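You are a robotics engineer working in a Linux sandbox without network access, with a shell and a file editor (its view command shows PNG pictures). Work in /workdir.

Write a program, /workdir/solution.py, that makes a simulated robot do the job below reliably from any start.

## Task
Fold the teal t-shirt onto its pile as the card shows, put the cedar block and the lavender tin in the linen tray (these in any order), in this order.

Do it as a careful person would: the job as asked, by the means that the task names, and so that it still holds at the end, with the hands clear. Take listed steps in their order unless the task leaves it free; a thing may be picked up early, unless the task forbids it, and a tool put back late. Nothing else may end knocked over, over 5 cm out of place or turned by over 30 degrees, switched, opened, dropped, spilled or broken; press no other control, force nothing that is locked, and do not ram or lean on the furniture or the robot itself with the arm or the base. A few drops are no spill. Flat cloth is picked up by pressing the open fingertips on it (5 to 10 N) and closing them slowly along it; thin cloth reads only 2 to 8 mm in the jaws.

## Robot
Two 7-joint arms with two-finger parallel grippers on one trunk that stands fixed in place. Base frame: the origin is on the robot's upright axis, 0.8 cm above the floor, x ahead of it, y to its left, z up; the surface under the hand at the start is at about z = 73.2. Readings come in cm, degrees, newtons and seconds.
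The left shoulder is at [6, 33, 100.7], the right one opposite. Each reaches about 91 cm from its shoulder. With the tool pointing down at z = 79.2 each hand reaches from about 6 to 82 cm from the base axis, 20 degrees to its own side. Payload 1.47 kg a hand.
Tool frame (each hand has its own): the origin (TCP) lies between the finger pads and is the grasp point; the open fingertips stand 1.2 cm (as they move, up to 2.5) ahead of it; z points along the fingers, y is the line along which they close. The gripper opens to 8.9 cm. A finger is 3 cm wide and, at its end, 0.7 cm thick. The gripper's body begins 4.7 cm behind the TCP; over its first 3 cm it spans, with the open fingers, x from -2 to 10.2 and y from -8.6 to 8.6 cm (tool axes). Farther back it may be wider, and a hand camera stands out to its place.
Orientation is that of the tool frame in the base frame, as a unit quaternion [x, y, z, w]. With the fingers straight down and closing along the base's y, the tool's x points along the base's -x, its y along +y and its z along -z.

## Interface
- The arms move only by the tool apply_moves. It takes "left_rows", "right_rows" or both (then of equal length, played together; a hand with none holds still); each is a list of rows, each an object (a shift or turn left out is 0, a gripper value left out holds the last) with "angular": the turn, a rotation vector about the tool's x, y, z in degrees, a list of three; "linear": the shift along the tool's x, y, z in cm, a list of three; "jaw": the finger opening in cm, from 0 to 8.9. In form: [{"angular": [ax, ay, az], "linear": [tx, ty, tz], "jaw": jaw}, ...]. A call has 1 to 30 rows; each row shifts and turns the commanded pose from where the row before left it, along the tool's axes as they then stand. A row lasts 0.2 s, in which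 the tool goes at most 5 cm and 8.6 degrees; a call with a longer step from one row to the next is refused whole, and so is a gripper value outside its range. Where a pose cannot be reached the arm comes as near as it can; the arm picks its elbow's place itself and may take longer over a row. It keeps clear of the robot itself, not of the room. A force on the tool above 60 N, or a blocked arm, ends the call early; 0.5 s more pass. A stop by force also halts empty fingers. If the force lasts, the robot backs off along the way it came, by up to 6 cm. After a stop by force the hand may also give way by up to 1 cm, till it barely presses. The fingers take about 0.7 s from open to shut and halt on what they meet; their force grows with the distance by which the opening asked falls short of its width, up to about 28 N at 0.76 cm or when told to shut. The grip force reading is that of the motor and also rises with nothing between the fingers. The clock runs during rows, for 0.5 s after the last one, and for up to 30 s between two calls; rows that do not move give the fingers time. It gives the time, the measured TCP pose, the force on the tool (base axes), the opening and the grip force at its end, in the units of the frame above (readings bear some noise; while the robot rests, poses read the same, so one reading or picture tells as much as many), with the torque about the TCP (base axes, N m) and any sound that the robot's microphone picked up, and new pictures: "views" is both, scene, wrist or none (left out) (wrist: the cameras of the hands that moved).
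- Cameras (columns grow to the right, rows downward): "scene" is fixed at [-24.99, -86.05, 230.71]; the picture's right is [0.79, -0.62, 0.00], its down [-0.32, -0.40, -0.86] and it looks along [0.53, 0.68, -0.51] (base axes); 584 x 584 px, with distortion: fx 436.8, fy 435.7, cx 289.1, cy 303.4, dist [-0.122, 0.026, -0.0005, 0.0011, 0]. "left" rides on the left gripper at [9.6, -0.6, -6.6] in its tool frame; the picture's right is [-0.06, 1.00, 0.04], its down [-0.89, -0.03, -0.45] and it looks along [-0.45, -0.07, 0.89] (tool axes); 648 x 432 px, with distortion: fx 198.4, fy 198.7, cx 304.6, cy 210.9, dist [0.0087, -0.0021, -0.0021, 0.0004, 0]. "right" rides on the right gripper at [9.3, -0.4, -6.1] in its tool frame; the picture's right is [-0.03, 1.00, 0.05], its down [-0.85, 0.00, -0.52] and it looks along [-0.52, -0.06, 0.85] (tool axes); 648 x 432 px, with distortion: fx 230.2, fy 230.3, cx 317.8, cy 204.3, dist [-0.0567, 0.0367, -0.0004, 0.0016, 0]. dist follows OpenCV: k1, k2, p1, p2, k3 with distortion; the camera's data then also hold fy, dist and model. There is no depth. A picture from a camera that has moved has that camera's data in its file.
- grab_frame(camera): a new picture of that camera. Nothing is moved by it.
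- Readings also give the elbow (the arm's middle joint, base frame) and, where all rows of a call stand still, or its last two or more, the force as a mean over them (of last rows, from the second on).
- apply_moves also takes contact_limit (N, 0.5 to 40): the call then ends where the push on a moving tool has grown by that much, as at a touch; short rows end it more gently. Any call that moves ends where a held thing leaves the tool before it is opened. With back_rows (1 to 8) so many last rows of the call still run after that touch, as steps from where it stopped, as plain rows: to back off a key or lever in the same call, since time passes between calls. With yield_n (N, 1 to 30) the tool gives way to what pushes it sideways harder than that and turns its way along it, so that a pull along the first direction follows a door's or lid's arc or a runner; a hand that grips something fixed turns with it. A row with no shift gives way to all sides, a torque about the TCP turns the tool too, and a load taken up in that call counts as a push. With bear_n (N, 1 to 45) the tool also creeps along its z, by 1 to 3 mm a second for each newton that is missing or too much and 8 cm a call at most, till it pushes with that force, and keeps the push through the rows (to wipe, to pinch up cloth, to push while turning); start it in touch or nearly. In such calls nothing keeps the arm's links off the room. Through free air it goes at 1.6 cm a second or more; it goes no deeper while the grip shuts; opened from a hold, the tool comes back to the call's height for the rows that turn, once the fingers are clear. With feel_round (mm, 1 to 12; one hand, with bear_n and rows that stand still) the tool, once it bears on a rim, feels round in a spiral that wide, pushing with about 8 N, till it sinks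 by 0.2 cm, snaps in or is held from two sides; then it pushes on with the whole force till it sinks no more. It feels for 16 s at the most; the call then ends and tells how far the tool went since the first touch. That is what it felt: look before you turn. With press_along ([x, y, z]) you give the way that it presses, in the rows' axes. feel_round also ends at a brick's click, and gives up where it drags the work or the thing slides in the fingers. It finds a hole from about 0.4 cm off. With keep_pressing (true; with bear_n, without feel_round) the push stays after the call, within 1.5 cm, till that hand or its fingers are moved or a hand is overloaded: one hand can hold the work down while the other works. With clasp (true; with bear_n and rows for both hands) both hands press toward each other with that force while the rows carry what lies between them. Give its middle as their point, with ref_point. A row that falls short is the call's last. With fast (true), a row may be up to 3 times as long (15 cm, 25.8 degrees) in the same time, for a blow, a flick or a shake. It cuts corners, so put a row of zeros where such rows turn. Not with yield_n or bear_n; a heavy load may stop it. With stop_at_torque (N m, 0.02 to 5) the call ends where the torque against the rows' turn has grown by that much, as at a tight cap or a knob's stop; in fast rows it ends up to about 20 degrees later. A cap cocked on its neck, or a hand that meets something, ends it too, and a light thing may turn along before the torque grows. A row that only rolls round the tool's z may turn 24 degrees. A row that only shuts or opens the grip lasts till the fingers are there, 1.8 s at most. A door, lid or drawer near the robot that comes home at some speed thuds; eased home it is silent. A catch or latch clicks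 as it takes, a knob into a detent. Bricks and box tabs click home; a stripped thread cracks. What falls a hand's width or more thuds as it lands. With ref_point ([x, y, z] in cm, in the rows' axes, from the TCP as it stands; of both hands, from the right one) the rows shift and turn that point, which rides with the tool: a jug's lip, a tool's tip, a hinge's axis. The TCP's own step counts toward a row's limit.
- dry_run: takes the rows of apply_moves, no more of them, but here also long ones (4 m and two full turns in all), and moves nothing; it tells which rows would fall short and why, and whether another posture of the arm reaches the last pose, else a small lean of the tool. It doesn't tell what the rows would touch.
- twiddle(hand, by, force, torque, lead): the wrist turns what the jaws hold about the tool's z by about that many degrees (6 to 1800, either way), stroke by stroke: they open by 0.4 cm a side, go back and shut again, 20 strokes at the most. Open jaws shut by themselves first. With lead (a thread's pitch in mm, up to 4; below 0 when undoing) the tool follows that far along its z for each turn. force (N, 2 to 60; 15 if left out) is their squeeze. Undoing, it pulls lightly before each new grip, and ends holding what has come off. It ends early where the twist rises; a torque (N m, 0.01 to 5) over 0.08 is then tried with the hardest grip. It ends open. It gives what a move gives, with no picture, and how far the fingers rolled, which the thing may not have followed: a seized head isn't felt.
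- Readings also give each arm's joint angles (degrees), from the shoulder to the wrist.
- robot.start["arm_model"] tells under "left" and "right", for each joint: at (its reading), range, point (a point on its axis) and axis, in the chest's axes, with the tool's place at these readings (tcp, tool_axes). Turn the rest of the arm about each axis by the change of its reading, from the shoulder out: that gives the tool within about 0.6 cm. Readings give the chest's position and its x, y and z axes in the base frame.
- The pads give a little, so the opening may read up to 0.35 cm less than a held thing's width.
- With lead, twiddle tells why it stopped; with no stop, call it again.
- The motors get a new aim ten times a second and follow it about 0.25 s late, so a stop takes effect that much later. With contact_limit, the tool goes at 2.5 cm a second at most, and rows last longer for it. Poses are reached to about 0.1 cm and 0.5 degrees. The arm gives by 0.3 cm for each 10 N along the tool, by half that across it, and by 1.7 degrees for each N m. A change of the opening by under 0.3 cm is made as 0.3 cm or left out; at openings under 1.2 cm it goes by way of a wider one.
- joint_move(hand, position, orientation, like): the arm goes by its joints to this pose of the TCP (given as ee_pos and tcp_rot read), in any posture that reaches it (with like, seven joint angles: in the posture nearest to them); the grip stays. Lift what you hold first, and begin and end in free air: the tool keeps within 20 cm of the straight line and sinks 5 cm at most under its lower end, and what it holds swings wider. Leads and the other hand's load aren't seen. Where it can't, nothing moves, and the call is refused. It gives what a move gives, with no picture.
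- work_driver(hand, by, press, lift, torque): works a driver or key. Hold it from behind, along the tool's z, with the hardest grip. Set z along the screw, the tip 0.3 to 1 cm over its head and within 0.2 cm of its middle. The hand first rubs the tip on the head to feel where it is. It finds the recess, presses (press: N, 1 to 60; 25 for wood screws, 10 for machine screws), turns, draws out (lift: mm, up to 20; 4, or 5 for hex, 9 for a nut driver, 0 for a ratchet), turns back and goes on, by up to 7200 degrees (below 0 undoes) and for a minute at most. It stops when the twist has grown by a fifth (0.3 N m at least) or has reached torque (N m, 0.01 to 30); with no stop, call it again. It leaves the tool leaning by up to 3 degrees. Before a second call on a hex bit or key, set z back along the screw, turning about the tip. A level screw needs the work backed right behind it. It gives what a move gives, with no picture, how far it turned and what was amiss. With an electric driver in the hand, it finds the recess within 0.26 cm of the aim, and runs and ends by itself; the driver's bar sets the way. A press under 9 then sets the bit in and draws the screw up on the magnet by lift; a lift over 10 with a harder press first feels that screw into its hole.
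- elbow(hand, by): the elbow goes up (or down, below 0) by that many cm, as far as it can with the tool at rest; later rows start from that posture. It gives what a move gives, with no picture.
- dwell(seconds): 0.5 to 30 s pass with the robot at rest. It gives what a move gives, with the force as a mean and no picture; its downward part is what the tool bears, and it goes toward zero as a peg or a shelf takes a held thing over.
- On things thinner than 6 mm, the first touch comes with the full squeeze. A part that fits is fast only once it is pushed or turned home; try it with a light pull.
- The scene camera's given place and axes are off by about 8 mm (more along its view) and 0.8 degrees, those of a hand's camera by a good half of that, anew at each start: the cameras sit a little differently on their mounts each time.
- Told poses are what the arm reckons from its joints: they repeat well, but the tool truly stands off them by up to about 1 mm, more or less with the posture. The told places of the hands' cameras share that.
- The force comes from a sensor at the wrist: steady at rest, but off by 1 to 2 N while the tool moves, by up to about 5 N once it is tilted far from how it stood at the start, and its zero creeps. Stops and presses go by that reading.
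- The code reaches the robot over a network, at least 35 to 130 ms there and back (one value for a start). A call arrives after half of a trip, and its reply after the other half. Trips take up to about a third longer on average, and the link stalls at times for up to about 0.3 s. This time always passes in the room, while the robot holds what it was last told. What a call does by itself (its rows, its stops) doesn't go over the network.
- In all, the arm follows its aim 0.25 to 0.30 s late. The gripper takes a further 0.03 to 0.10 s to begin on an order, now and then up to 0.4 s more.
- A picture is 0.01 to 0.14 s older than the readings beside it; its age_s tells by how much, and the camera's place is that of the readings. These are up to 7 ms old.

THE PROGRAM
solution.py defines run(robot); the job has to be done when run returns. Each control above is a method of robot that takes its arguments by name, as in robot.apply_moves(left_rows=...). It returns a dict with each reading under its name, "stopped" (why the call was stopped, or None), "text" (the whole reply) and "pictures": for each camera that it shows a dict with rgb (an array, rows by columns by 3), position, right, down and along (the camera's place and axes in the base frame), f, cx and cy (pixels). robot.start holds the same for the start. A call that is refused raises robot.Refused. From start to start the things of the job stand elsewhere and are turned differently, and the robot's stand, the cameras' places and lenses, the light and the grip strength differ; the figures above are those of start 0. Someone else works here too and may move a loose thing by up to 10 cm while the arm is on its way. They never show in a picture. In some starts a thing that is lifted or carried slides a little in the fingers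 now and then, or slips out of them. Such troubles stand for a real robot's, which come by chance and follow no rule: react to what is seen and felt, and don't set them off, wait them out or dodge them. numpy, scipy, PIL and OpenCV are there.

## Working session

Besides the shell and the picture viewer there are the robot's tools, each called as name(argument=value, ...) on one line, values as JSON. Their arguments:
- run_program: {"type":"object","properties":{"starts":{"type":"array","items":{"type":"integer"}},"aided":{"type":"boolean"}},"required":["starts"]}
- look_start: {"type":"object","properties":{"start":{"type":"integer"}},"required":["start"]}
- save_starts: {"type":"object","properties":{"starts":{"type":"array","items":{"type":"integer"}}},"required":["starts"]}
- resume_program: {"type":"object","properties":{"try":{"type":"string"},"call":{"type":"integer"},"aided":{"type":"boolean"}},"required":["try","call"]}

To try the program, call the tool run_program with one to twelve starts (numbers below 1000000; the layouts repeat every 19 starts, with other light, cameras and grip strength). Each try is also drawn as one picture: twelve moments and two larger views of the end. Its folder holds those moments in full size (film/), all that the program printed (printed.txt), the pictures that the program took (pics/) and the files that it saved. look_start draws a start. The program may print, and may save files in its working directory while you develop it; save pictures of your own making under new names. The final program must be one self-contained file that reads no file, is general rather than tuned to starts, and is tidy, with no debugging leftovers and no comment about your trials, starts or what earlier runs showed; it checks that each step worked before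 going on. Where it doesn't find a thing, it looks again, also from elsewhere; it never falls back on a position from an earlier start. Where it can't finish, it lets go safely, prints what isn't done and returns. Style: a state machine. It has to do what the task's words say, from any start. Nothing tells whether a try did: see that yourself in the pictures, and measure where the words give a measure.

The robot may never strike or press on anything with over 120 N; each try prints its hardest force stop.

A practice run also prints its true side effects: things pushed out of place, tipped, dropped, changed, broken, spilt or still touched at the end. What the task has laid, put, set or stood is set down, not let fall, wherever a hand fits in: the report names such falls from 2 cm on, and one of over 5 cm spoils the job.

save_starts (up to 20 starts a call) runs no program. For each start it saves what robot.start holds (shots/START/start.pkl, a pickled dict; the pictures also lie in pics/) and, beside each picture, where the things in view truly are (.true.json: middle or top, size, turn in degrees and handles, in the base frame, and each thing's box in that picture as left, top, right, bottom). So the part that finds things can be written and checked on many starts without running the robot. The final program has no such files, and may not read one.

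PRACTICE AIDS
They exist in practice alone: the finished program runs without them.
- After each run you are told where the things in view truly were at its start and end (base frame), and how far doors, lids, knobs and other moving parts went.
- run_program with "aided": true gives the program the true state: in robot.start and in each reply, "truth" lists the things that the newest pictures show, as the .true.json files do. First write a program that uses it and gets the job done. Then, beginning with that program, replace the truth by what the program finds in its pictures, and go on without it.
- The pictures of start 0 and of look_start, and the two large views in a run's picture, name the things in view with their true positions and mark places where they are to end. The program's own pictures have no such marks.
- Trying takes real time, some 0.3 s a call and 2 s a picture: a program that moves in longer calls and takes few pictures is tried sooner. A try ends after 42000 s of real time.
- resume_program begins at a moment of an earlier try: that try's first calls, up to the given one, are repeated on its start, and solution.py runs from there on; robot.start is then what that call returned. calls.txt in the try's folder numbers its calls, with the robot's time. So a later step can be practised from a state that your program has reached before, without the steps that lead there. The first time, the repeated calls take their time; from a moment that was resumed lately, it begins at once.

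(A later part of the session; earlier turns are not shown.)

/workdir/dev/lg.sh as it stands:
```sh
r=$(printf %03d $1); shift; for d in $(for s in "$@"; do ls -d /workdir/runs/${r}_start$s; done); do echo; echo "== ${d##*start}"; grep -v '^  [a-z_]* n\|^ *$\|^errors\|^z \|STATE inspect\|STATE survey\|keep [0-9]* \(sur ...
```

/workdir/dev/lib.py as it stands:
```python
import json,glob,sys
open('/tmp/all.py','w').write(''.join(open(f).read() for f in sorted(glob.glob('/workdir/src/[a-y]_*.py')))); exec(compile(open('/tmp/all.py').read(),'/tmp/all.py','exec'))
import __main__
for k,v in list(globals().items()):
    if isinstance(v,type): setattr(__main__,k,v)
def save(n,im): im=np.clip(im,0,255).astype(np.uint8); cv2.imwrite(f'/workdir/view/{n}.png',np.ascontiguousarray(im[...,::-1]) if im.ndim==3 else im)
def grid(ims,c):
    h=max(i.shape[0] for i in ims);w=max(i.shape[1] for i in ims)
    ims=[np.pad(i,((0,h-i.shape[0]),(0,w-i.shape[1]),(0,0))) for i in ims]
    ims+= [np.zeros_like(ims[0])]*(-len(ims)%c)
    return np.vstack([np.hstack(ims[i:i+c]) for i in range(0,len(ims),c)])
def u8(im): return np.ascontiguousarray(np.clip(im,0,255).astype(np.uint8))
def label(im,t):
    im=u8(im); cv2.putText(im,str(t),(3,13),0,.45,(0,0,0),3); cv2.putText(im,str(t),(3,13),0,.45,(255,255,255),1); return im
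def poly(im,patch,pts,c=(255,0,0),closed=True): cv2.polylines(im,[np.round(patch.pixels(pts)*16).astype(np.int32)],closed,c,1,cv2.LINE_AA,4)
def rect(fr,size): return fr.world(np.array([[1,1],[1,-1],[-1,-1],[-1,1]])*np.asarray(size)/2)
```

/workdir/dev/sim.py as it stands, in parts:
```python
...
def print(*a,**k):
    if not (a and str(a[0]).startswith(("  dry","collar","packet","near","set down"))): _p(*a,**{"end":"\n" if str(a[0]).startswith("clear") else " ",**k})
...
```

```bash
cd /workdir; sed -n 186,326p dev/d_job12.py
```

```text
    def inspect(self):
        """Sees how the shirt lies and chooses what brings it nearer to lying spread, face down, hem near."""
        self.cloth = cloth = self.look_at_cloth()
        self.lie = None
        if cloth.area < 0.45 * SHIRT_AREA:
            return self.untangle
        lie, misfit = fit_lie(cloth, folded=False)
        flat = misfit < 0.4
        print('flat misfit', round(misfit, 2), 'max', np.abs(lie.gaps(cloth)).max().round(1), 'at', self.work.local(lie.frame.origin), round(wrap(lie.frame.yaw - self.work.yaw)))  #D
        if misfit > 0.9:
            lie, misfit = fit_lie(cloth, folded=True)
            print('folded misfit', round(misfit, 2), lie.values)  #D
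            if misfit > 0.7:
                return self.untangle
        self.lie = lie
        neck = np.array([30.0, 0])
        self.face_down = None
        if lie.is_bare(neck):
            self.face_down = (neckline_strength(cloth, lie) < 0.05) == (lie.beyond(neck) < 0)
            print('neck', round(neckline_strength(cloth, lie), 3), 'face down', self.face_down)  #D
        ahead, left = self.work.local(lie.frame.origin)
        placed = 0 < ahead < 7 and abs(left) < 6 and abs(wrap(lie.frame.yaw - self.work.yaw)) < 12
        if flat and placed and self.face_down:
            return self.fold_sides
        for mark in (SHOULDER, HEM_CORNER):
            if all(self.is_free(mark[0] * [1, side]) for side in (1, -1)):
                self.mark = mark
                return self.spread
        return self.untangle

    def is_free(self, point):
        """Whether this point of the outline is on the cloth's rim, with no other layer on or under it."""
        return self.lie.is_bare(point) and abs(self.cloth.depth(self.lie.place(point))) < 2.5

    def untangle(self):
        """Hangs the shirt from its lowest tip by turns, till two far tips are in the hands, and lays it out."""
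        cloth = self.cloth
        holder = "left" if self.work.local(cloth.middle)[1] > 0 else "right"
        rim = cloth.rim[::4]
        merit = cloth.pointedness(rim) - 0.03 * np.maximum(np.linalg.norm(rim - shoulder(holder)[:2], axis=1) - 70, 0)
        for point in [mark[0] * [1, side] for mark in (CUFF, HEM_CORNER) for side in (1, -1)]:
            if self.lie and self.is_free(point):
                merit += np.linalg.norm(rim - self.lie.place(point), axis=1) < 3
        grip = self.tip_grip(holder, cloth, rim[np.argmax(merit)], least=20)
        self.arms.move(Leg({OTHER[holder]: self.parked(OTHER[holder]),
                            holder: Goal(at(grip.place, self.z + 14), grip.axes, 5.0)}))
        self.pinch({holder: grip}, opening=5.0, thick=1.2)
        self.carry([holder], Leg({holder: self.carried(holder, self.arms.tip(holder) + 9 * UP)}),
                   Leg({holder: self.carried(holder, self.spot(20, self.work.local(grip.place)[1], 38))}))
        for round_ in range(4):
            free, side = OTHER[holder], SIDE[holder]
            self.carry([holder],
                       Leg({holder: self.carried(holder, self.spot(17, -13 * side, 46)), free: self.parked(free)}),
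                       Leg({}, rows=2),
                       Leg({holder: self.carried(holder, self.spot(19, 18 * side, 16))}),
                       Leg({holder: self.carried(holder, self.spot(21, 30 * side, 14))}, step=3.5))
            views = self.look({free: camera_at(self.spot(11, -6 * side, 34), 15 * side, 36)})
            keep('trail', (views, self.work, self.z, self.arms.reply.get('truth')))  #D
            cloth = Cloth(views, self.table, self.z + 0.5)
            rim = cloth.rim[side * self.work.local(cloth.rim)[:, 1] < 24][::2]
            tip = rim[np.argmax(np.linalg.norm(rim - self.spot(21, 45 * side, 0)[:2], axis=1) + 12 * cloth.pointedness(rim))]
            print('trail', self.work.local(tip), round(length(tip - self.arms.tip(holder)[:2]), 1))  #D
            if not self.pinch({free: self.tip_grip(free, cloth, tip)}, thick=0.8):
                self.let_go({free: np.zeros(2)})
                continue
            self.carry(HANDS, Leg({free: Goal(self.arms.tip(free) + 4 * UP)}), Leg(self.both(14, 0, 32, 26)))
            if round_ > 0:
                self.carry(HANDS, Leg(self.both(14, 0, 32, 44)), contact_limit=3)
                span = length(self.arms.tip("left") - self.arms.tip("right"))
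                print('span', round(span, 1))  #D
                if span > 36 or round_ == 3:
                    span -= 3
                    self.carry(HANDS, Leg(self.both(0, 2, 32, span)), Leg(self.both(0, 2, 25, span), rows=2),
                               Leg(self.both(29, 2.5, 1.2, span), step=3.5))
                    self.let_go({hand: SIDE[hand] * self.work.left for hand in HANDS}, sweep=0)
                    return self.inspect
            self.arms.move(Leg({holder: Goal(self.arms.tip(holder) + 0.1 * UP, None, 5.0)}, rows=2))
            holder = free
        raise Hitch("no two far tips were found")

    def spread(self):
        """Lifts the shirt by its shoulders or hem and draws it flat.

        It lands face down if each hand holds its own side of it. Where the arms would have to cross for that,
        it is laid crosswise first, so that the hands can change places.
        """
        lie, cloth, (point, normal) = self.lie, self.cloth, self.mark
        rims = [lie.place(point * [1, side]) for side in (1, -1)]
        outs = [unit(lie.place((point + 0.1 * normal) * [1, side]) - rim) for side, rim in zip((1, -1), rims)]
        rims = [cloth.edge(rim - 4 * out, out) if self.mark is not HEM_CORNER else cloth.corner(rim, out)
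                for rim, out in zip(rims, outs)]
        easy = (0, 1) if rims[0][1] > rims[1][1] else (1, 0)
        proper = easy if self.face_down is None else (0, 1) if self.face_down else (1, 0)

        def choices():
            for order in (proper, proper[::-1]):
                across = unit(rims[order[0]] - rims[order[1]])
                for skew, tilt in ((15, 35), (30, 50), (45, 55)) if across[1] > -0.45 else ():
                    grips = {}
                    for hand, index in zip(HANDS, order):
                        rim, out, away = rims[index], outs[index], SIDE[hand] * across
                        least = tilt if away[0] < -0.5 else 0 if away[0] > 0.5 else 20
                        axes = grip_axes(hand, at(rim, self.z), 90 - skew * SIDE[hand], least)
                        place = rim - out * (2.0 + (BITE - 2.0) * abs(axes[:2, 1] @ out) + 0.6 * (self.mark is HEM_CORNER))
                        grips[hand] = Grip(place, axes, unit(out + away))
                    if self.arms.can_move(*self.approach(grips)):
                        yield order, grips

        order, grips = next(choices(), (None, None))
        if not grips:
            return self.untangle
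        across = grips["left"].place - grips["right"].place
        span, now = length(across), wrap(bearing(across) - 90 - self.work.yaw)
        span = min(span, 2 * point[1] - 1.5)
        print('spread', point, 'proper', order == proper, 'span', round(span, 1), 'yaw', round(now))  #D
        if not self.pinch(grips):
            raise Hitch("a pinch took no cloth")
        held = self.work.local(grips["left"].place + grips["right"].place - self.work.origin) / 2
        middle = self.work.local(cloth.middle)
        self.carry(HANDS, Leg({hand: Goal(at(grip.place, self.z + 3)) for hand, grip in grips.items()}),
                   Leg(self.both(*(held + middle) / 2, 20, span, now)), Leg(self.both(17, 0, 38, span, 0.7 * now)),
                   views="scene",  #D
                   )
        hang = 30 if self.mark is not HEM_CORNER else 33
        if order != proper:
            way = np.array([0, -1.0 if self.work.origin[1] > 0 else 1.0])
            yaw, end = 85 * (np.sign(now) or 1), np.array([19, 12 * way[1]])
        elif self.mark is not HEM_CORNER:
            way, yaw, end = np.array([1.0, 0]), 0, np.array([HEM_AHEAD + point[0] - 2.2, 0])
        else:
            way, yaw, end = np.array([-1.0, 0]), 0, np.array([HEM_AHEAD + 2, 0])
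        path = [(hang + 3, hang + 5), (hang + 3, hang - 1), (0.45 * hang, 0.5 * hang), (2.5, 2), (0, 0.8)]
        legs = [Leg(self.both(*(end - back * way), height, span, yaw), rows=2, step=3.5) for back, height in path]
        self.carry(HANDS, Leg(self.both(*(end - 0.6 * hang * way), hang + 7, span, (0.7 * now + yaw) / 2)), legs[0],
                   views="scene",  #D
                   )
        self.carry(HANDS, *legs[1:])
        self.let_go({hand: unit(way + SIDE[hand] * heading(yaw + 90)) @ self.work.axes for hand in HANDS}, sweep=1.5)
        return self.inspect

    def fold_sides(self):
```

```bash
cd /workdir; sh dev/lg.sh 12 '*' | cut -c1-900
```

```text
== 106
#3 flat misfit 0.11 max 0.6 at [2.1 4.2] -3 neck 0.102 face down False >spread spread [31.5 12. ] proper False span 22.0 yaw -4  ! left hand : row 8 (row 8: the arm is stretched; short by 2.1 cm and 2.0 degrees) HITCH a pose was out of reach >recover #4 >untangle span 36.7 #7 flat misfit 4.75 max 20.0 at [14.8 13.8] -43 folded misfit 0.56 [ 81.4 5.3 267.1 91.2 0.2] >untangle span 41.2 #10 flat misfit 2.8 max 13.2 at [33.5 15.4] -132 folded misfit 0.23 [ 88. -25.3 139.2 219.2 5.1] neck 0.112 face down False >spread spread [31.5 12. ] proper True span 21.7 yaw -38 #11 flat misfit 3.12 max 12.3 at [40.9 -0.3] -167 folded misfit 0.68 [ 69.1 -28.3 89.9 18.2 2.8] >spread spread [ 0. 13.3] proper True span 21.4 yaw 89  ! left hand : row 11 (row 11: the arm is stretched; short by 0.9 cm and 1.0 degrees) HITCH a pose was out of reach >recover #12 HITCH the shirt is not in view >recover #13 HITCH 
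== 11
#3 flat misfit 0.08 max 0.5 at [2.3 4.3] -4 neck 0.127 face down False >fold_sides side -1 far right 35 30 12 #4 side 1 far left 50 30 20  ! right hand : row 1 (row 1: the arm would meet the other arm; short by 3.5 cm and 3.0 degrees) HITCH a pose was out of reach >recover #5 
== 13
#3 >untangle HITCH no two far tips were found >recover #8 flat misfit 4.87 max 15.5 at [ 9.9 -34.7] 51 folded misfit 0.98 [ 93.6 -22.7 174. 187.3 1.2] >untangle HITCH stopped in row 7 (right hand): the held thing left the tool; the commanded pose is now the measured one >recover #9 >untangle HITCH stopped in row 7 (right hand): the held thing left the tool; the commanded pose is now the measured one >recover #10 >untangle HITCH stopped in row 3 (right hand): the held thing left the tool; the commanded pose is now the measured one >recover #11 >untangle HITCH stopped in row 7 (right hand): the held thing left the tool; the commanded pose is now the measured one >recover 
== 19
#3 >untangle span 36.3 #6 flat misfit 3.27 max 20.0 at [ 21.8 -12.5] 68 folded misfit 0.23 [ 71.4 -7. 69.7 288.9 4. ] >untangle HITCH stopped in row 12 (left hand): the held thing left the tool; the commanded pose is now the measured one >recover #7 flat misfit 3.26 max 20.0 at [ 21.8 -12.4] 68 folded misfit 0.24 [ 71.4 -6.9 69.6 289.3 4. ] >untangle span 43.7 #10 flat misfit 3.27 max 15.2 at [ 37.5 -11.3] 142 folded misfit 0.28 [ 89.1 17.8 217.7 141.2 4.4] neck -0.004 face down True >spread spread [31.5 12. ] proper False span 21.7 yaw 37  ! right hand : row 10 (row 10: the arm is stretched; short by 2.5 cm and 3.0 degrees) HITCH a pose was out of reach >recover #11 >untangle span 42.5 
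== 20
#3 >untangle span 39.4 #6 flat misfit 3.17 max 14.4 at [37.8 12.8] -141 folded misfit 0.18 [ 94.1 -19.8 147. 212.5 3.1] >spread spread [31.5 12. ] proper True span 21.6 yaw -30 #7 flat misfit 3.14 max 11.5 at [43.4 1.1] -167 folded misfit 0.8 [ 72.2 -22.8 93.2 20.2 2.3] >untangle span 42.0 #10 flat misfit 3.46 max 16.1 at [39.6 14.4] -143 folded misfit 0.37 [ 93.5 -19.6 142.9 216.1 3.8] neck 0.123 face down False >spread spread [31.5 12. ] proper True span 21.8 yaw -34 #11 flat misfit 3.13 max 8.4 at [27.7 15. ] -107 folded misfit 0.66 [ 71.3 -23.7 88.2 20.2 2.5] >spread spread [ 0. 13.3] proper True span 21.2 yaw 91  ! left hand : row 11 (row 11: the arm is stretched; short by 0.6 cm and 1.0 degrees) HITCH a pose was out of reach >recover #12 >untangle span 36.4 
== 3
#3 >untangle  ! right hand : row 3 (row 3: joint 1 at its end (1 is at the shoulder); short by 1.0 cm and 2.0 degrees) HITCH a pose was out of reach >recover #5 >untangle  ! right hand : row 5 (row 5: joint 1 at its end (1 is at the shoulder); short by 3.8 cm and 2.0 degrees) HITCH a pose was out of reach >recover #7 flat misfit 5.61 max 21.1 at [14.2 24.8] -37 folded misfit 0.75 [ 61. 24.3 19.2 343.8 -0.1] >untangle  ! right hand : row 4 (row 4: joint 1 at its end (1 is at the shoulder); short by 3.0 cm and 5.0 degrees) HITCH a pose was out of reach >recover #9 >untangle HITCH the cloth is not in the fingers >recover #10 >untangle  ! right hand : row 5 (row 5: joint 1 at its end (1 is at the shoulder); short by 4.1 cm and 5.0 degrees) HITCH a pose was out of reach >recover 
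== 30
#3 flat misfit 0.09 max 0.5 at [2.3 4.3] -4 neck 0.145 face down False >fold_sides side -1 far right 35 30 12 #4 side 1 far left 50 15 30 #5 >fold_hem #6 >stack packet [16.8 14.8]  ! right hand : row 17 (row 17: joint 7 at its end (1 is at the shoulder); short by 2.0 cm and 8.0 degrees) HITCH a pose was out of reach >recover  ! right hand : row 4 (row 4: joint 7 at its end (1 is at the shoulder); short by 0.4 cm and 8.0 degrees) HITCH a pose was out of reach >recover  ! right hand : row 4 (row 4: joint 7 at its end (1 is at the shoulder); short by 0.5 cm and 9.0 degrees) HITCH a pose was out of reach >recover  ! right hand : row 4 (row 4: joint 7 at its end (1 is at the shoulder); short by 0.4 cm and 8.0 degrees) HITCH a pose was out of reach >recover  ! right hand : row 4 (row 4: joint 7 at its end (1 is at the shoulder); short by 0.4 cm and 8.0 degrees) HITCH a pose was out of reach >r
== 4
#3 >untangle span 38.0 #6 flat misfit 2.58 max 12.7 at [18.7 16.2] -81 folded misfit 0.26 [ 86.5 24.6 221.9 137. 6.1] neck 0.135 face down False >spread spread [31.5 12. ] proper True span 21.7 yaw 38  ! right hand : row 7 (row 7: joint 1 at its end (1 is at the shoulder); short by 0.3 cm and 0.0 degrees) HITCH a pose was out of reach >recover #7 flat misfit 2.61 max 12.8 at [18. 16.1] -79 folded misfit 0.26 [ 86.2 25.2 223.8 138.3 5.8] neck 0.129 face down False >spread spread [31.5 12. ] proper True span 21.6 yaw 42  ! right hand : row 7 (row 7: joint 1 at its end (1 is at the shoulder); short by 0.2 cm and 0.0 degrees) HITCH a pose was out of reach >recover #8 flat misfit 2.74 max 12.2 at [ 33.9 -12.1] 134 folded misfit 0.29 [ 85.8 25.8 226.5 137.4 5.4] neck -0.006 face down True >spread spread [31.5 12. ] proper False span 21.4 yaw 45  ! right hand : row 5 (row 5: joint 1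 at its end 
== 49
#3 flat misfit 0.11 max 0.5 at [2.1 4.3] -3 neck 0.112 face down False >spread spread [31.5 12. ] proper True span 22.0 yaw -4 #4 flat misfit 0.65 max 7.6 at [2.1 0. ] 1 neck 0.085 face down False >spread spread [31.5 12. ] proper True span 21.7 yaw 1 #5 flat misfit 0.86 max 5.4 at [2.6 0.6] 0 neck 0.03 face down True 
== 6
#3 >untangle span 37.1 #6 flat misfit 2.6 max 11.3 at [ 16.9 -13.2] 77 folded misfit 0.51 [ 91.8 7.2 147.4 218. 5.6] neck 0.03 face down True >spread spread [31.5 12. ] proper False span 21.8 yaw -44 #7 flat misfit 2.91 max 10.2 at [38.4 -2.2] -178 folded misfit 0.81 [ 92.8 12.5 166. 240.8 2.1] >untangle  ! right hand : row 6 (row 6: joint 7 at its end (1 is at the shoulder); short by 0.5 cm and 2.0 degrees) HITCH a pose was out of reach >recover #8 flat misfit 2.91 max 10.2 at [38.4 -2.1] -177 folded misfit 0.84 [ 93.2 13.1 167.7 239.1 1.8] >untangle  ! right hand : row 7 (row 7: joint 7 at its end (1 is at the shoulder); short by 1.9 cm and 8.0 degrees) HITCH a pose was out of reach >recover #9 flat misfit 2.9 max 10.3 at [38.4 -2.3] -178 folded misfit 0.81 [ 93.1 12.8 166.9 240. 1.9] >untangle  ! right hand : row 6 (row 6: joint 7 at its end (1 is at the shoulder); short by 1.1 cm and
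== 68
#3 flat misfit 0.09 max 0.5 at [2.1 4.4] -4 neck 0.116 face down False >spread spread [28.8 17. ] proper True span 32.2 yaw -4 #4 flat misfit 0.96 max 6.3 at [ 2.1 -0.7] 1 folded misfit 0.1 [ 51.1 -13.9 357.2 6.5 11.3] >spread spread [28.8 17. ] proper True span 31.4 yaw -8 HITCH a pinch took no cloth >recover #5 flat misfit 0.97 max 6.2 at [ 2.1 -0.7] 1 folded misfit 0.14 [ 51.1 -14.1 -3. 7. 11.5] 
== 87
#3 flat misfit 0.07 max 0.5 at [2.1 4.4] -3 neck 0.128 face down False >spread spread [ 0. 13.3] proper True span 21.9 yaw -4  ! left hand : row 8 (row 8: the arm is stretched; short by 0.8 cm and 2.0 degrees) HITCH a pose was out of reach >recover #4 HITCH the shirt is not in view >recover #5 HITCH the shirt is not in view >recover #6 HITCH the shirt is not in view >recover #7 HITCH the shirt is not in view >recover #8 HITCH the shirt is not in view >recover #9 HITCH the shirt is not in view >recover 
```

```bash
cd /workdir/dev; python kv.py 4 6 12_106/10,11 12_20/6,7,10,11 12_6/6,7 12_49/4,5 12_68/4; for r in 13 14 15 16; do sh lg.sh $r '*' | grep -v "^ *$" | grep -B1 "span" | cut -c1-700; done
```

```text
== 0
#3  TRUE top 9.6 0.23 own [[31.1, 26.9], [33.6, 20.7], [31.7, 17.7], [23.0, 31.4]] neck [29.6 22.9] 3.7 >untangle span 40.4 #6  TRUE top 3.2 0.53 own [[17.9, -1.4], [30.3, -16.9], [13.4, -1.0], [27.8, 22.2]] neck [25.2 16.2] 0.1 flat misfit 5.01 max 20.0 at [49.8 10.7] -164 folded misfit 0.32 [ 72.1 -2.3 45.4 309.7 -0.6] >spread spread span 25.1 yaw -32 #7  TRUE top 3.0 0.71 own [[11.6, 11.8], [9.7, -10.9], [34.8, -18.1], [36.1, 18.9]] neck [28.8 0.5] 1.6 misfit 2.26 [10.7 1.1] -5.1 #8  TRUE top 2.7 0.75 own [[2.8, 12.3], [2.4, -10.9], [28.0, -17.0], [29.0, 19.1]] neck [22.5 1.5] 0.5 misfit 2.1 [2.5 0.9] -1.5 #9  TRUE top 2.5 0.84 own [[4.9, 11.6], [4.6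, -8.9], [28.9, -17.0], [29.2, 19.6]] n
== 1
#3  TRUE top 11.3 0.24 own [[33.5, 24.5], [30.1, 23.0], [20.4, 25.8], [32.0, 11.7]] neck [20.4 16.4] 0.8 >untangle span 41.1 #6  TRUE top 2.6 0.65 own [[30.3, -20.4], [18.0, -1.1], [31.1, 21.0], [12.0, -13.1]] neck [16.1 6.9] 0.5 flat misfit 3.23 max 14.6 at [39.5 11.5] -141 folded misfit 0.21 [ 95.4 -19.7 146.1 213.3 3. ] >untangle span 38.3 #9  TRUE top 3.7 0.7 own [[32.4, -17.9], [20.1, -0.5], [31.9, 20.8], [7.9, -9.0]] neck [14.6 11.7] 0.2 flat misfit 2.92 max 13.0 at [35.6 15.7] -132 folded misfit 0.29 [ 91.2 -19.5 137.3 221.5 5.1] neck 0.138 face down False >untangle span 42.1 #12  TRUE top 2.7 0.58 own [[17.1, -1.3], [30.7, -19.2], [11.6, -9.6], [32.3, 21.3]] neck [17.8 10.4] 0.4 flat
== 10
#3  TRUE top 9.6 0.22 own [[27.0, 17.3], [24.6, 23.5], [26.4, 26.5], [35.1, 12.7]] neck [28.5 21.3] 3.7 >untangle span 40.3 #6  TRUE top 2.5 0.76 own [[7.7, -11.0], [6.0, 14.1], [32.2, 20.9], [32.5, -17.0]] neck [26.9 2.5] 0.6 flat misfit 1.89 max 8.3 at [6.2 1.5] 1 folded misfit 0.31 [ 57.4 5.6 -6. 360. 8.5] >untangle HITCH the cloth is not in the fingers >recover #7  TRUE top 2.5 0.76 own [[7.5, -10.9], [6.0, 14.1], [32.2, 20.9], [32.5, -17.0]] neck [26.9 2.5] 0.6 flat misfit 1.93 max 8.2 at [6.2 1.5] 1 folded misfit 0.34 [ 57.5 5.6 -6.2 360.1 8.4] >untangle span 37.4 #10  TRUE top 2.6 0.71 own [[9.6, -6.6], [12.4, 17.9], [27.0, 21.1], [33.1, -16.7]] neck [25.9 0. ] 0.1 flat misfit 2.74 ma
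--
== 2
#3  TRUE top 9.7 0.22 own [[26.8, 21.3], [24.3, 27.5], [26.1, 30.4], [34.8, 16.6]] neck [28.2 25.3] 3.8 >untangle span 39.9 #6  TRUE top 3.2 0.72 own [[11.0, -10.6], [9.9, 12.9], [32.8, 20.6], [33.1, -17.2]] neck [29.2 2. ] 0.4 flat misfit 2.07 max 8.2 at [8.8 1.1] 0 folded misfit 0.43 [ 59.5 1.1 356.8 -2.1 8.3] >untangle span 39.4 #9  TRUE top 3.3 0.45 own [[31.8, 19.6], [16.0, 3.4], [31.6, -18.0], [32.4, 20.2]] neck [26. 0.9] 2.0 flat misfit 5.68 max 20.0 at [22.2 -9.5] 40 folded misfit 0.82 [ 73.8 12.4 319. 24.2 1.7] >untangle span 35.0 span 40.8 #13  TRUE top 2.3 0.72 own [[22.3, 5.8], [31.2, 20.5], [7.5, 11.5], [31.5, -18.3]] neck [13.3 -8.8] 0.4 flat misfit 2.62 max 14.1 at [19.8 15.4]
== 3
#3  TRUE top 11.3 0.24 own [[33.3, 25.1], [29.9, 23.7], [20.2, 26.5], [31.9, 12.4]] neck [20.2 17.1] 0.7 >untangle span 40.6 #6  TRUE top 2.4 0.64 own [[27.2, -20.0], [17.9, 0.0], [32.7, 20.2], [11.1, -11.6]] neck [16.5 7.6] 0.4 flat misfit 3.26 max 14.5 at [40.7 10.5] -148 folded misfit 0.25 [ 95. 6.7 148.2 210.9 2.9] >untangle span 37.0 #9  TRUE top 2.7 0.68 own [[12.7, -5.5], [31.7, -17.3], [22.2, 2.7], [16.9, 19.6]] neck [36.4 15.9] 1.3 flat misfit 3.09 max 20.0 at [ 22.4 -12.1] 61 folded misfit 0.22 [ 72.9 4.1 64.8 295.4 4.8] >untangle span 43.9 #12  TRUE top 3.0 0.59 own [[31.3, 21.9], [16.4, 3.8], [29.5, -19.8], [11.5, 14.2]] neck [16.2 -6.6] 0.2 flat misfit 3.53 max 13.8 at [38.8 -9.
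--
== 5
#3  TRUE top 11.3 0.24 own [[24.8, 17.5], [28.1, 19.1], [37.8, 16.2], [26.1, 30.3]] neck [37.8 25.7] 0.7 >untangle span 40.3 #6  TRUE top 2.8 0.88 own [[7.8, 13.2], [7.3, -10.3], [32.3, -18.5], [33.0, 19.8]] neck [37.3 0.5] 0.9 flat misfit 1.01 max 3.7 at [6.8 1.5] -2 folded misfit 0.39 [57.4 14.2 3.5 1.8 10.2] >untangle span 41.0 #9  TRUE top 3.1 0.57 own [[32.1, 20.7], [17.8, 3.2], [30.3, -19.1], [12.3, 11.6]] neck [18.2 -8.8] 0.5 flat misfit 3.68 max 14.6 at [ 39.5 -10.7] 139 folded misfit 0.3 [ 72.7 26.8 322.9 39.9 -2.6] neck -0.018 face down False >spread spread span 32.9 yaw 29 #10  TRUE top 3.1 0.66 own [[13.0, 12.5], [12.9, -10.6], [33.3, -19.5], [34.3, 19.6]] neck [26.6 0. ] 0.7 mis
--
== 7
#3  TRUE top 10.2 0.24 own [[31.2, 26.4], [33.3, 18.4], [30.3, 12.3], [22.1, 18.8]] neck [24.7 16.8] 5.7 >untangle span 37.5 #6  TRUE top 4.2 0.54 own [[13.0, -5.5], [34.0, -16.5], [18.3, 3.7], [22.5, 17.3]] neck [34.4 17.5] 0.9 flat misfit 3.96 max 13.4 at [ 36.9 -14.4] 122 folded misfit 0.53 [ 86.2 15.5 261.4 96.4 0.8] >untangle HITCH the cloth is not in the fingers >recover #7  TRUE top 4.2 0.54 own [[13.5, -5.4], [34.0, -16.5], [18.3, 3.7], [22.5, 17.3]] neck [34.4 17.5] 0.9 flat misfit 3.98 max 13.4 at [ 37.1 -14.2] 123 folded misfit 0.54 [ 86.8 15.4 260.5 96.9 0.6] >untangle span 35.9 span 40.6 #11  TRUE top 2.6 0.75 own [[9.2, 12.8], [8.0, -11.4], [32.9, -18.3], [33.3, 20.2]] neck [27
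== 0
#3  TRUE top 9.6 0.23 >untangle span 40.1 #6  TRUE top 2.5 0.72 flat misfit 2.7 max 11.8 at [35.3 13.1] -131 folded misfit 0.4 [ 90. -5.6 139. 220.6 5.7] neck 0.003 face down True crease [-7.8 17.3] max 2.8 >untangle HITCH stopped in row 4 (right hand): the held thing left the tool; the commanded pose is now the measured one >recover #7  TRUE top 2.4 0.72 flat misfit 2.71 max 12.0 at [35.7 13.3] -131 folded misfit 0.39 [ 90.1 -5.5 138.8 220.9 5.6] neck 0.002 face down True crease [-7.8 17.2] max 2.7 >untangle span 42.1 #10  TRUE top 2.0 0.72 flat misfit 2.83 max 14.2 at [39.3 12.3] -142 folded misfit 0.24 [ 90. -4.6 138.1 219.3 5.6] neck -0.003 face down True crease [-8.1 17.4] max 2.1 >spre
== 1
#3  TRUE top 11.3 0.24 >untangle span 38.3 #6  TRUE top 2.9 0.65 flat misfit 3.15 max 13.0 at [ 22.6 -16.5] 83 folded misfit 0.33 [ 61.9 -5.5 357.2 3.2 4.8] crease [ 22.5 -10.4] max 2.7 >spread spread left 69 35 20 #7  TRUE top 2.9 0.68 flat misfit 3.12 max 16.2 at [16.1 14.9] -90 folded misfit 0.25 [ 56.2 -26.7 84. 90.9 4.8] crease [4.5 5.1] max 1.3 >spread spread left 23 35 20 #8  TRUE top 2.6 0.68 flat misfit 3.06 max 20.0 at [14.7 17.3] -87 folded misfit 0.28 [ 58.3 -25. 89.8 91.7 5.2] crease [4.7 5.7] max 1.3 >spread spread left 17 35 20 #9  TRUE top 2.5 0.7 flat misfit 2.84 max 20.0 at [ 15.5 -17.7] 90 folded misfit 0.2 [ 56.8 -25.7 85.4 92.1 5.4] crease [4.7 6. ] max 1.3 >spread sprea
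== 106
#3  TRUE top 0.9 1.0 flat misfit 0.12 max 0.5 at [ 2. -0.6] -4 neck 0.104 face down False crease [116.7 83.7] max 0.5 >spread spread left 112 35 20 HITCH a pinch took no cloth >recover #4  TRUE top 1.3 1.0 flat misfit 0.1 max 0.7 at [ 1.9 -0.8] -3 neck 0.107 face down False crease [116.7 83.7] max 0.7 >spread spread left 112 35 20 #5  TRUE top 4.3 0.43 >untangle span 33.7 span 32.4 span 35.6 #10  TRUE top 3.2 0.56 flat misfit 4.49 max 20.0 at [15.2 5.3] -1 folded misfit 0.51 [ 73.6 -23.7 66.4 296.8 2.2] crease [10.2 -4.7] max 2.6 >spread spread left 57 35 20 #11  TRUE top 3.7 0.53 flat misfit 4.72 max 20.0 at [ 0.5 14.9] -41 folded misfit 0.97 [ 53.9 -4.6 -14. 17.8 3.2] >untangle span 37.5 
== 11
#3  TRUE top 0.8 1.0 flat misfit 0.07 max 0.5 at [ 2.3 -0.7] -4 neck 0.126 face down False crease [116.7 83.7] max 0.5 >spread spread left 112 35 20 #4  TRUE top 4.6 0.43 >untangle HITCH the cloth is not in the fingers >recover #5  TRUE top 4.6 0.43 >untangle span 36.6 #8  TRUE top 3.2 0.49 flat misfit 4.99 max 20.0 at [47.6 -6.8] 165 folded misfit 0.76 [ 80.4 -26.9 79.4 -77.5 0. ] >untangle span 40.9 #11  TRUE top 2.3 0.59 flat misfit 3.97 max 20.0 at [42. 12.1] -144 folded misfit 0.36 [ 93.7 -20.8 143.3 218.2 2.8] neck -0.01 face down True crease [-11.1 14.8] max 2.5 >spread spread left 72 35 20 #12  TRUE top 3.5 0.57 flat misfit 4.27 max 20.0 at [18.1 18.8] -100 folded misfit 0.93 [ 68.7 
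== 125
#3  TRUE top 0.9 1.0 flat misfit 0.09 max 0.5 at [ 2.1 -0.6] -4 neck 0.155 face down False crease [116.7 83.7] max 0.5 >spread spread right -792 35 20 #4  TRUE top 2.3 0.81 flat misfit 2.3 max 20.0 at [10.5 18.8] -87 folded misfit 0.06 [ 60.4 9.7 269.6 268.4 8.2] crease [7.7 8.6] max 0.4 >fold_far_side near crease [-7.9 -8.6] [2.5 3.1] HITCH a pinch took no cloth >recover #5  TRUE top 2.3 0.79 flat misfit 2.35 max 20.0 at [10.9 19.1] -86 folded misfit 0.08 [ 60.9 9.9 269.9 268.2 8. ] crease [7.4 8.4] max 0.6 >fold_far_side near crease [-7.7 -8.2] [3.3 4.1] #6  TRUE top 2.8 0.48 >turn_strip #7  TRUE top 2.4 0.51 >fold_hem strip [35.7 16.9] [1.5 8.4] -12.8 #8  TRUE top 4.5 0.3 >stack packet [1
== 2
#3  TRUE top 9.6 0.22 >untangle HITCH stopped in row 4 (left hand): the held thing left the tool; the commanded pose is now the measured one >recover #4  TRUE top 9.5 0.23 >untangle span 33.4 span 36.8 #8  TRUE top 2.9 0.72 flat misfit 2.48 max 10.8 at [ 35.5 -12.5] 133 folded misfit 0.41 [ 89.7 13.8 225.2 135.6 6.3] neck 0.153 face down False crease [-6.3 17.3] max 3.6 >untangle span 38.2 #11  TRUE top 2.9 0.71 flat misfit 2.33 max 10.3 at [ 9.4 -1.3] 4 folded misfit 0.38 [59.7 -1.2 0.6 -5.1 7.1] crease [24.7 -8.2] max 1.9 >spread spread right 68 35 20 HITCH a pinch took no cloth >recover #12  TRUE top 2.3 0.7 flat misfit 2.39 max 10.2 at [ 9.4 -1.3] 3 folded misfit 0.42 [59.8 -1.4 1.1 -5.6
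== 30
#3  TRUE top 0.8 1.0 flat misfit 0.08 max 0.6 at [ 2.1 -0.6] -3 neck 0.158 face down False crease [116.7 83.7] max 0.6 >spread spread left 112 35 20 #4  TRUE top 4.0 0.48 flat misfit 5.11 max 18.0 at [36. -3.9] -169 folded misfit 1.28 [ 84.7 -17.8 183.8 137.7 0.8] >untangle span 40.8 #7  TRUE top 2.9 0.7 flat misfit 2.9 max 13.3 at [ 38.6 -14.3] 136 folded misfit 0.22 [ 92.6 -0.5 217.2 140.2 4.9] neck 0.009 face down True crease [-8.7 16.6] max 2.1 >spread spread right 110 35 20 #8  TRUE top 1.9 0.7 flat misfit 2.77 max 20.0 at [15.5 16.6] -89 folded misfit 0.38 [ 57.6 8.7 269.9 270. 5.7] crease [5.7 5.7] max 2.1 >fold_far_side near crease [-5.9 -6.1] [1.9 3. ] #9  TRUE top 2.6 0.5 >turn_str
== 49
#3  TRUE top 0.8 1.0 flat misfit 0.1 max 0.5 at [ 2. -0.6] -4 neck 0.106 face down False crease [116.7 83.7] max 0.5 >spread spread left 112 35 20 #4  TRUE top 4.2 0.44 >untangle HITCH stopped in row 5 (right hand): the held thing left the tool; the commanded pose is now the measured one >recover #5  TRUE top 4.2 0.43 >untangle span 37.1 #8  TRUE top 3.2 0.57 flat misfit 3.59 max 11.4 at [ 37.8 -11.3] 137 folded misfit 0.37 [ 82.4 8.8 272.5 88.9 0.6] crease [1. 0.3] max 4.3 >untangle HITCH the cloth is not in the fingers >recover #9  TRUE top 3.2 0.57 flat misfit 3.61 max 12.1 at [ 38.9 -10. ] 141 folded misfit 0.36 [ 82.4 8.8 272.5 89. 0.6] crease [1. 0.4] max 4.1 >untangle span 38.2 #12  T
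== 5
#3  TRUE top 11.3 0.24 >untangle span 41.8 #6  TRUE top 2.1 0.94 flat misfit 0.57 max 1.9 at [6.8 1.6] 0 neck 0.115 face down False crease [116.7 83.7] max 1.9 >spread spread right 110 35 20 HITCH stopped in row 16 (right hand): the held thing left the tool; the commanded pose is now the measured one >recover #7  TRUE top 5.2 0.41 >untangle span 42.2 #10  TRUE top 2.6 0.56 flat misfit 3.87 max 20.0 at [ 40.9 -10.9] 139 folded misfit 0.29 [ 96.1 28.5 225.4 138.9 1.7] crease [-11.6 13.2] max 1.5 >spread spread right 63 35 20 #11  TRUE top 2.8 0.64 flat misfit 3.33 max 15.9 at [ 14.3 -16.1] 83 folded misfit 0.46 [ 56. 30.5 275.5 267. 4.6] crease [3.7 5.4] max 2.1 >spread spread right 23 35 20 
== 68
#3  TRUE top 0.9 1.0 flat misfit 0.09 max 0.5 at [ 2. -0.6] -4 neck 0.118 face down False crease [116.7 83.7] max 0.5 >spread spread left 112 35 20 #4  TRUE top 4.7 0.45 >untangle HITCH the cloth is not in the fingers >recover #5  TRUE top 4.7 0.45 >untangle span 36.8 #8  TRUE top 3.0 0.55 flat misfit 4.06 max 13.6 at [ 38.9 -13.1] 139 folded misfit 0.37 [ 79.8 -26.5 79.8 275.8 1.5] crease [ 3.2 -0.1] max 2.5 >spread spread left 12 35 20 #9  TRUE top 6.3 0.51 flat misfit 4.62 max 13.0 at [29.1 13. ] -139 folded misfit 1.34 [ 46.5 -27.9 61.5 108.3 3.4] >untangle span 37.3 #12  TRUE top 2.9 0.69 flat misfit 2.89 max 11.7 at [ 36.9 -11.7] 137 folded misfit 0.56 [ 87. 7.8 234.1 129.4 6. ] neck 0
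== 7
#3  TRUE top 10.2 0.24 >untangle span 33.8 span 36.6 #7  TRUE top 3.3 0.6 flat misfit 3.57 max 20.0 at [38.6 14. ] -132 folded misfit 0.55 [ 94.9 -12.5 140.5 222.4 3.1] neck -0.007 face down True crease [-9.9 14.4] max 5.3 >untangle span 41.6 #10  TRUE top 2.7 0.65 flat misfit 3.28 max 14.2 at [37. 12.8] -139 folded misfit 0.3 [ 90.4 -14.1 136.9 222.3 4.1] neck 0.093 face down False crease [-8.9 15.5] max 2.3 >spread spread right 150 60 35 #11  TRUE top 3.5 0.46 >untangle span 37.2 
== 87
#3  TRUE top 0.8 1.0 flat misfit 0.09 max 0.5 at [ 2.2 -0.5] -4 neck 0.13 face down False crease [116.7 83.7] max 0.5 >spread spread left 112 35 20 #4  TRUE top 4.4 0.51 flat misfit 4.61 max 16.9 at [34.8 -7.5] 160 folded misfit 0.94 [ 68.4 -9.6 181.8 338.7 0.6] >untangle span 38.4 #7  TRUE top 3.8 0.61 flat misfit 3.66 max 20.0 at [ 22.4 -13.8] 67 folded misfit 0.28 [ 74.8 -24.8 70.8 287.2 2.8] crease [ 8. -1.7] max 3.4 >spread spread left 3 35 20 #8  TRUE top 4.1 0.65 flat misfit 3.16 max 14.4 at [17.3 13.3] -90 folded misfit 0.37 [ 53.2 -29.2 75.8 99.9 4.5] crease [1.4 7.1] max 2.0 >spread spread left 31 35 20 #9  TRUE top 2.6 0.67 flat misfit 3.26 max 20.0 at [ 15.9 -14.7] 94 folded misf
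```

View /workdir/view/a.png

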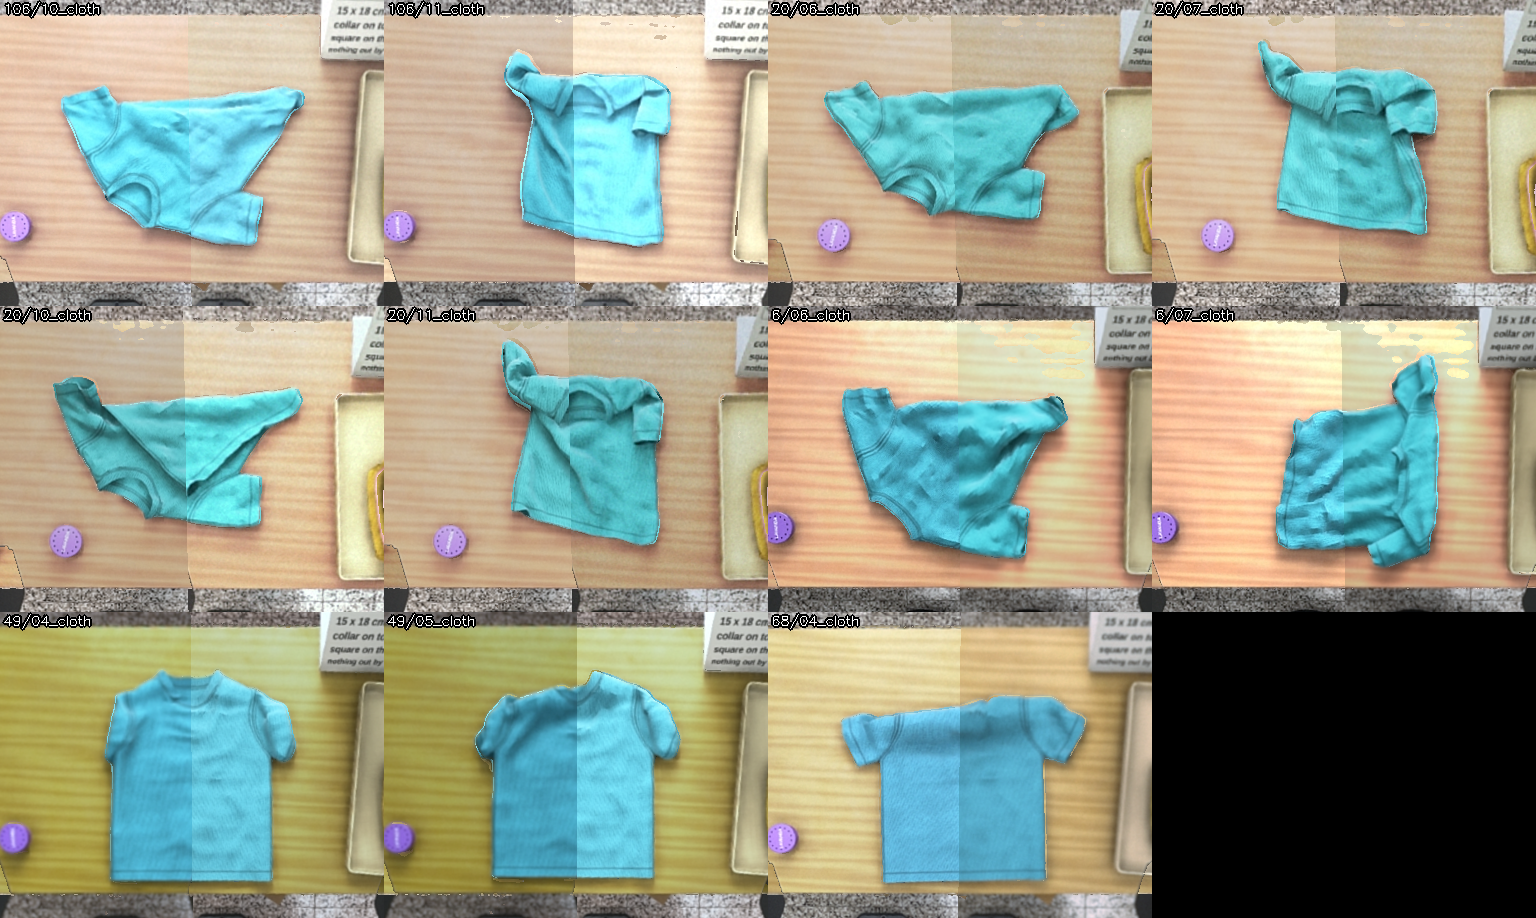

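```bash
cd /workdir; awk '/STATE spread t 109/,/misfit 1.39/' runs/017_start3/printed.txt | cut -c1-200; awk '/STATE spread t 206/,/misfit 1.45/' runs/017_start87/printed.txt | cut -c1-200; ls runs/017_start3/film runs/017_start87/film runs/017_start4/film; grep -n "" runs/017_start3/calls.txt | sed -n '55,70p' | cut -c1-120
```

```text
STATE spread t 109.5
  keep 106 job
spread left flips False askew 67 35 20
  pinch n12 dt3.7 t113 r755 | l [62.5  0.8 74.3] F2 3.48 q[ 14  40  10 113 -30  -7  13] | r [80.4 -5.2 74.3] F1 3.51 q[  6  66  21  62 -21  25  -4] 
  pinch n8 dt2.2 t115 r785 | l [63.8  2.  73.7] F6 0.21 q[ 11  41  11 111 -30  -7  11] | r [79.8 -3.8 73.7] F5 0.57 q[  8  66  20  62 -21  24  -2] 
  carry n24 dt5.4 t121 r860 | l [ 86.2  22.9 115.5] F4 0.21 q[-28  45  58  61 -26  35 -60] | r [ 87.2  -1.2 111. ] F2 0.39 q[21 44  0 62  2  7 85] 
  carry n29 dt6.5 t127 r948 | l [62.4 21.6 74.6] F5 0.21 q[-34  41  44 112 -20  28 -49] | r [56.2 -3.1 74.7] F4 0.36 q[ 31  36   0 100   0  43  97] 
  let_go n7 dt2.0 t129 r971 | l [66.2 22.5 80.6] F1 2.97 q[-34  40  46 102 -16  39 -52] | r [59.8 -2.5 80.5] F0 3.03 q[30 36 -1 88  0 55 96] 
STATE inspect t 129.3
  lift_hands n2 dt1.1 t130 r974 | l [66.1 26.4 88.6] F1 2.97 q[-42  33  52  99 -10  49 -57] | r [59.8 -6.5 88.6] F0 3.03 q[27 27 -1 88  0 63 93] 
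  look n11 dt2.8 t133 r977 | l [ 56.5  27.3 102.7] F1 8.88 q[-56 -37  58 134  47  34 -22] | r [ 57.9  -0.8 102.6] F1 8.88 q[ 35   4   1 110 -34  37  55] 
  keep 10 cloth
  TRUE top 4.8
misfit 1.39
STATE spread t 206.9
  keep 112 job
spread right flips False askew -67 35 20
  pinch n12 dt3.5 t210 r1427 | l [82.  10.  75.1] F1 3.43 q[ -3  68  34  60 -40  30   4] | r [60.6  2.9 75. ] F0 3.47 q[ 19  38  11 114 -12  -6  -2] 
  pinch n8 dt2.3 t213 r1442 | l [81.4  8.6 74.5] F5 0.27 q[ -2  68  33  62 -41  28   7] | r [61.8  1.8 74.4] F5 0.24 q[ 16  40  13 112 -13  -6  -3] 
  carry n24 dt5.6 t218 r1484 | l [ 86.9   5.2 111.9] F1 0.24 q[  8  42  16  62 -22  17  98] | r [ 85.7 -18.8 116.5] F1 0.2 q[-18  38  41  62  -5  32 -66] 
  carry n29 dt6.5 t225 r1535 | l [55.9  7.5 75.2] F2 0.24 q[  6  34  22 106 -18  43 105] | r [ 62.1 -17.4  75.2] F1 0.2 q[-20  36  34 112  -5  25 -54] 
  let_go n7 dt2.7 t228 r1553 | l [59.6  6.8 81.2] F1 2.99 q[  7  34  23  94 -15  54 102] | r [ 65.8 -18.1  81.2] F0 3.03 q[-20  35  35 102  -4  36 -55] 
STATE inspect t 227.5
  lift_hands n2 dt1.1 t229 r1554 | l [59.6 10.9 89.3] F1 2.99 q[  2  25  23  94 -11  63  96] | r [ 65.9 -22.2  89.3] F0 3.03 q[-27  27  38  99   0  47 -60] 
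  look n11 dt3.6 t232 r1556 | l [ 57.7   5.1 103.6] F1 8.87 q[  4  -1  28 116 -29  34  48] | r [ 56.1 -22.9 103.6] F1 8.87 q[-36 -27  47 134  19  28   3] 
  keep 15 cloth
  TRUE top 4.3
misfit 1.45
runs/017_start3/film:
00_0s.png
01_22s.png
02_37s.png
03_56s.png
04_76s.png
05_99s.png
06_113s.png
07_135s.png
08_160s.png
09_190s.png
10_213s.png
11_248s.png

runs/017_start4/film:
00_0s.png
01_21s.png
02_35s.png
03_57s.png
04_74s.png
05_93s.png
06_106s.png
07_128s.png
08_152s.png
09_185s.png
10_209s.png
11_239s.png

runs/017_start87/film:
00_0s.png
01_22s.png
02_41s.png
03_57s.png
04_78s.png
05_97s.png
06_123s.png
07_148s.png
08_178s.png
09_213s.png
10_252s.png
11_295s.png
55:55 127.3 s apply_moves
56:56 129.3 s apply_moves
57:57 130.4 s apply_moves
58:58 133.2 s apply_moves
59:59 133.3 s grab_frame
60:60 133.3 s grab_frame
61:61 133.4 s dry_run
62:62 135.2 s apply_moves
63:63 137.0 s apply_moves
64:64 139.3 s apply_moves
65:65 143.3 s apply_moves
66:66 148.9 s apply_moves
67:67 151.2 s apply_moves
68:68 151.2 s grab_frame
69:69 154.5 s apply_moves
70:70 156.7 s apply_moves
```

```bash
cd /workdir/dev; python - <<'E'
import glob,re
for d in sorted(glob.glob('/workdir/runs/01[456]_*')):
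    t=open(d+'/printed.txt').read(); parts=re.split(r'  keep (\d+) cloth',t)
    for i in range(1,len(parts)-2,2):
        a,b=parts[i+1],parts[i+3]
        m=re.search(r'crease \[ *(-?[\d.]+) +(-?[\d.]+)',a); s=re.search(r'^spread .*',a,re.M)
        if m and s and abs(float(m[1])-float(m[2]))>8 and float(m[1])<60 and 'HITCH' not in a:
            f=re.findall(r'misfit ([\d.]+)',b)
            print(d[15:],parts[i],parts[i+2],m[1],m[2],s[0],'->',f)
E
```

```text
16_start0 10 11 -8.1 17.4 spread left 107 35 20 -> ['3.0', '0.57']
16_start1 6 7 22.5 -10.4 spread left 69 35 20 -> ['3.12', '0.25']
16_start106 10 11 10.2 -4.7 spread left 57 35 20 -> ['4.72', '0.97']
16_start11 11 12 -11.1 14.8 spread left 72 35 20 -> ['4.27', '0.93']
16_start2 12 13 24.8 -8.1 spread left 108 35 20 -> ['2.86', '0.34']
16_start30 7 8 -8.7 16.6 spread right 110 35 20 -> ['2.77', '0.38']
16_start5 10 11 -11.6 13.2 spread right 63 35 20 -> ['3.33', '0.46']
16_start7 10 11 -8.9 15.5 spread right 150 60 35 -> []
16_start87 7 8 8. -1.7 spread left 3 35 20 -> ['3.16', '0.37']
```

```bash
cd /workdir/dev; python kv.py 6 4 16_0/10,11 16_1/6,7 16_11/11,12 16_2/12,13 16_30/7,8 16_5/10,11 16_106/10,11 16_87/7,8
```

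```text
(no output)
```

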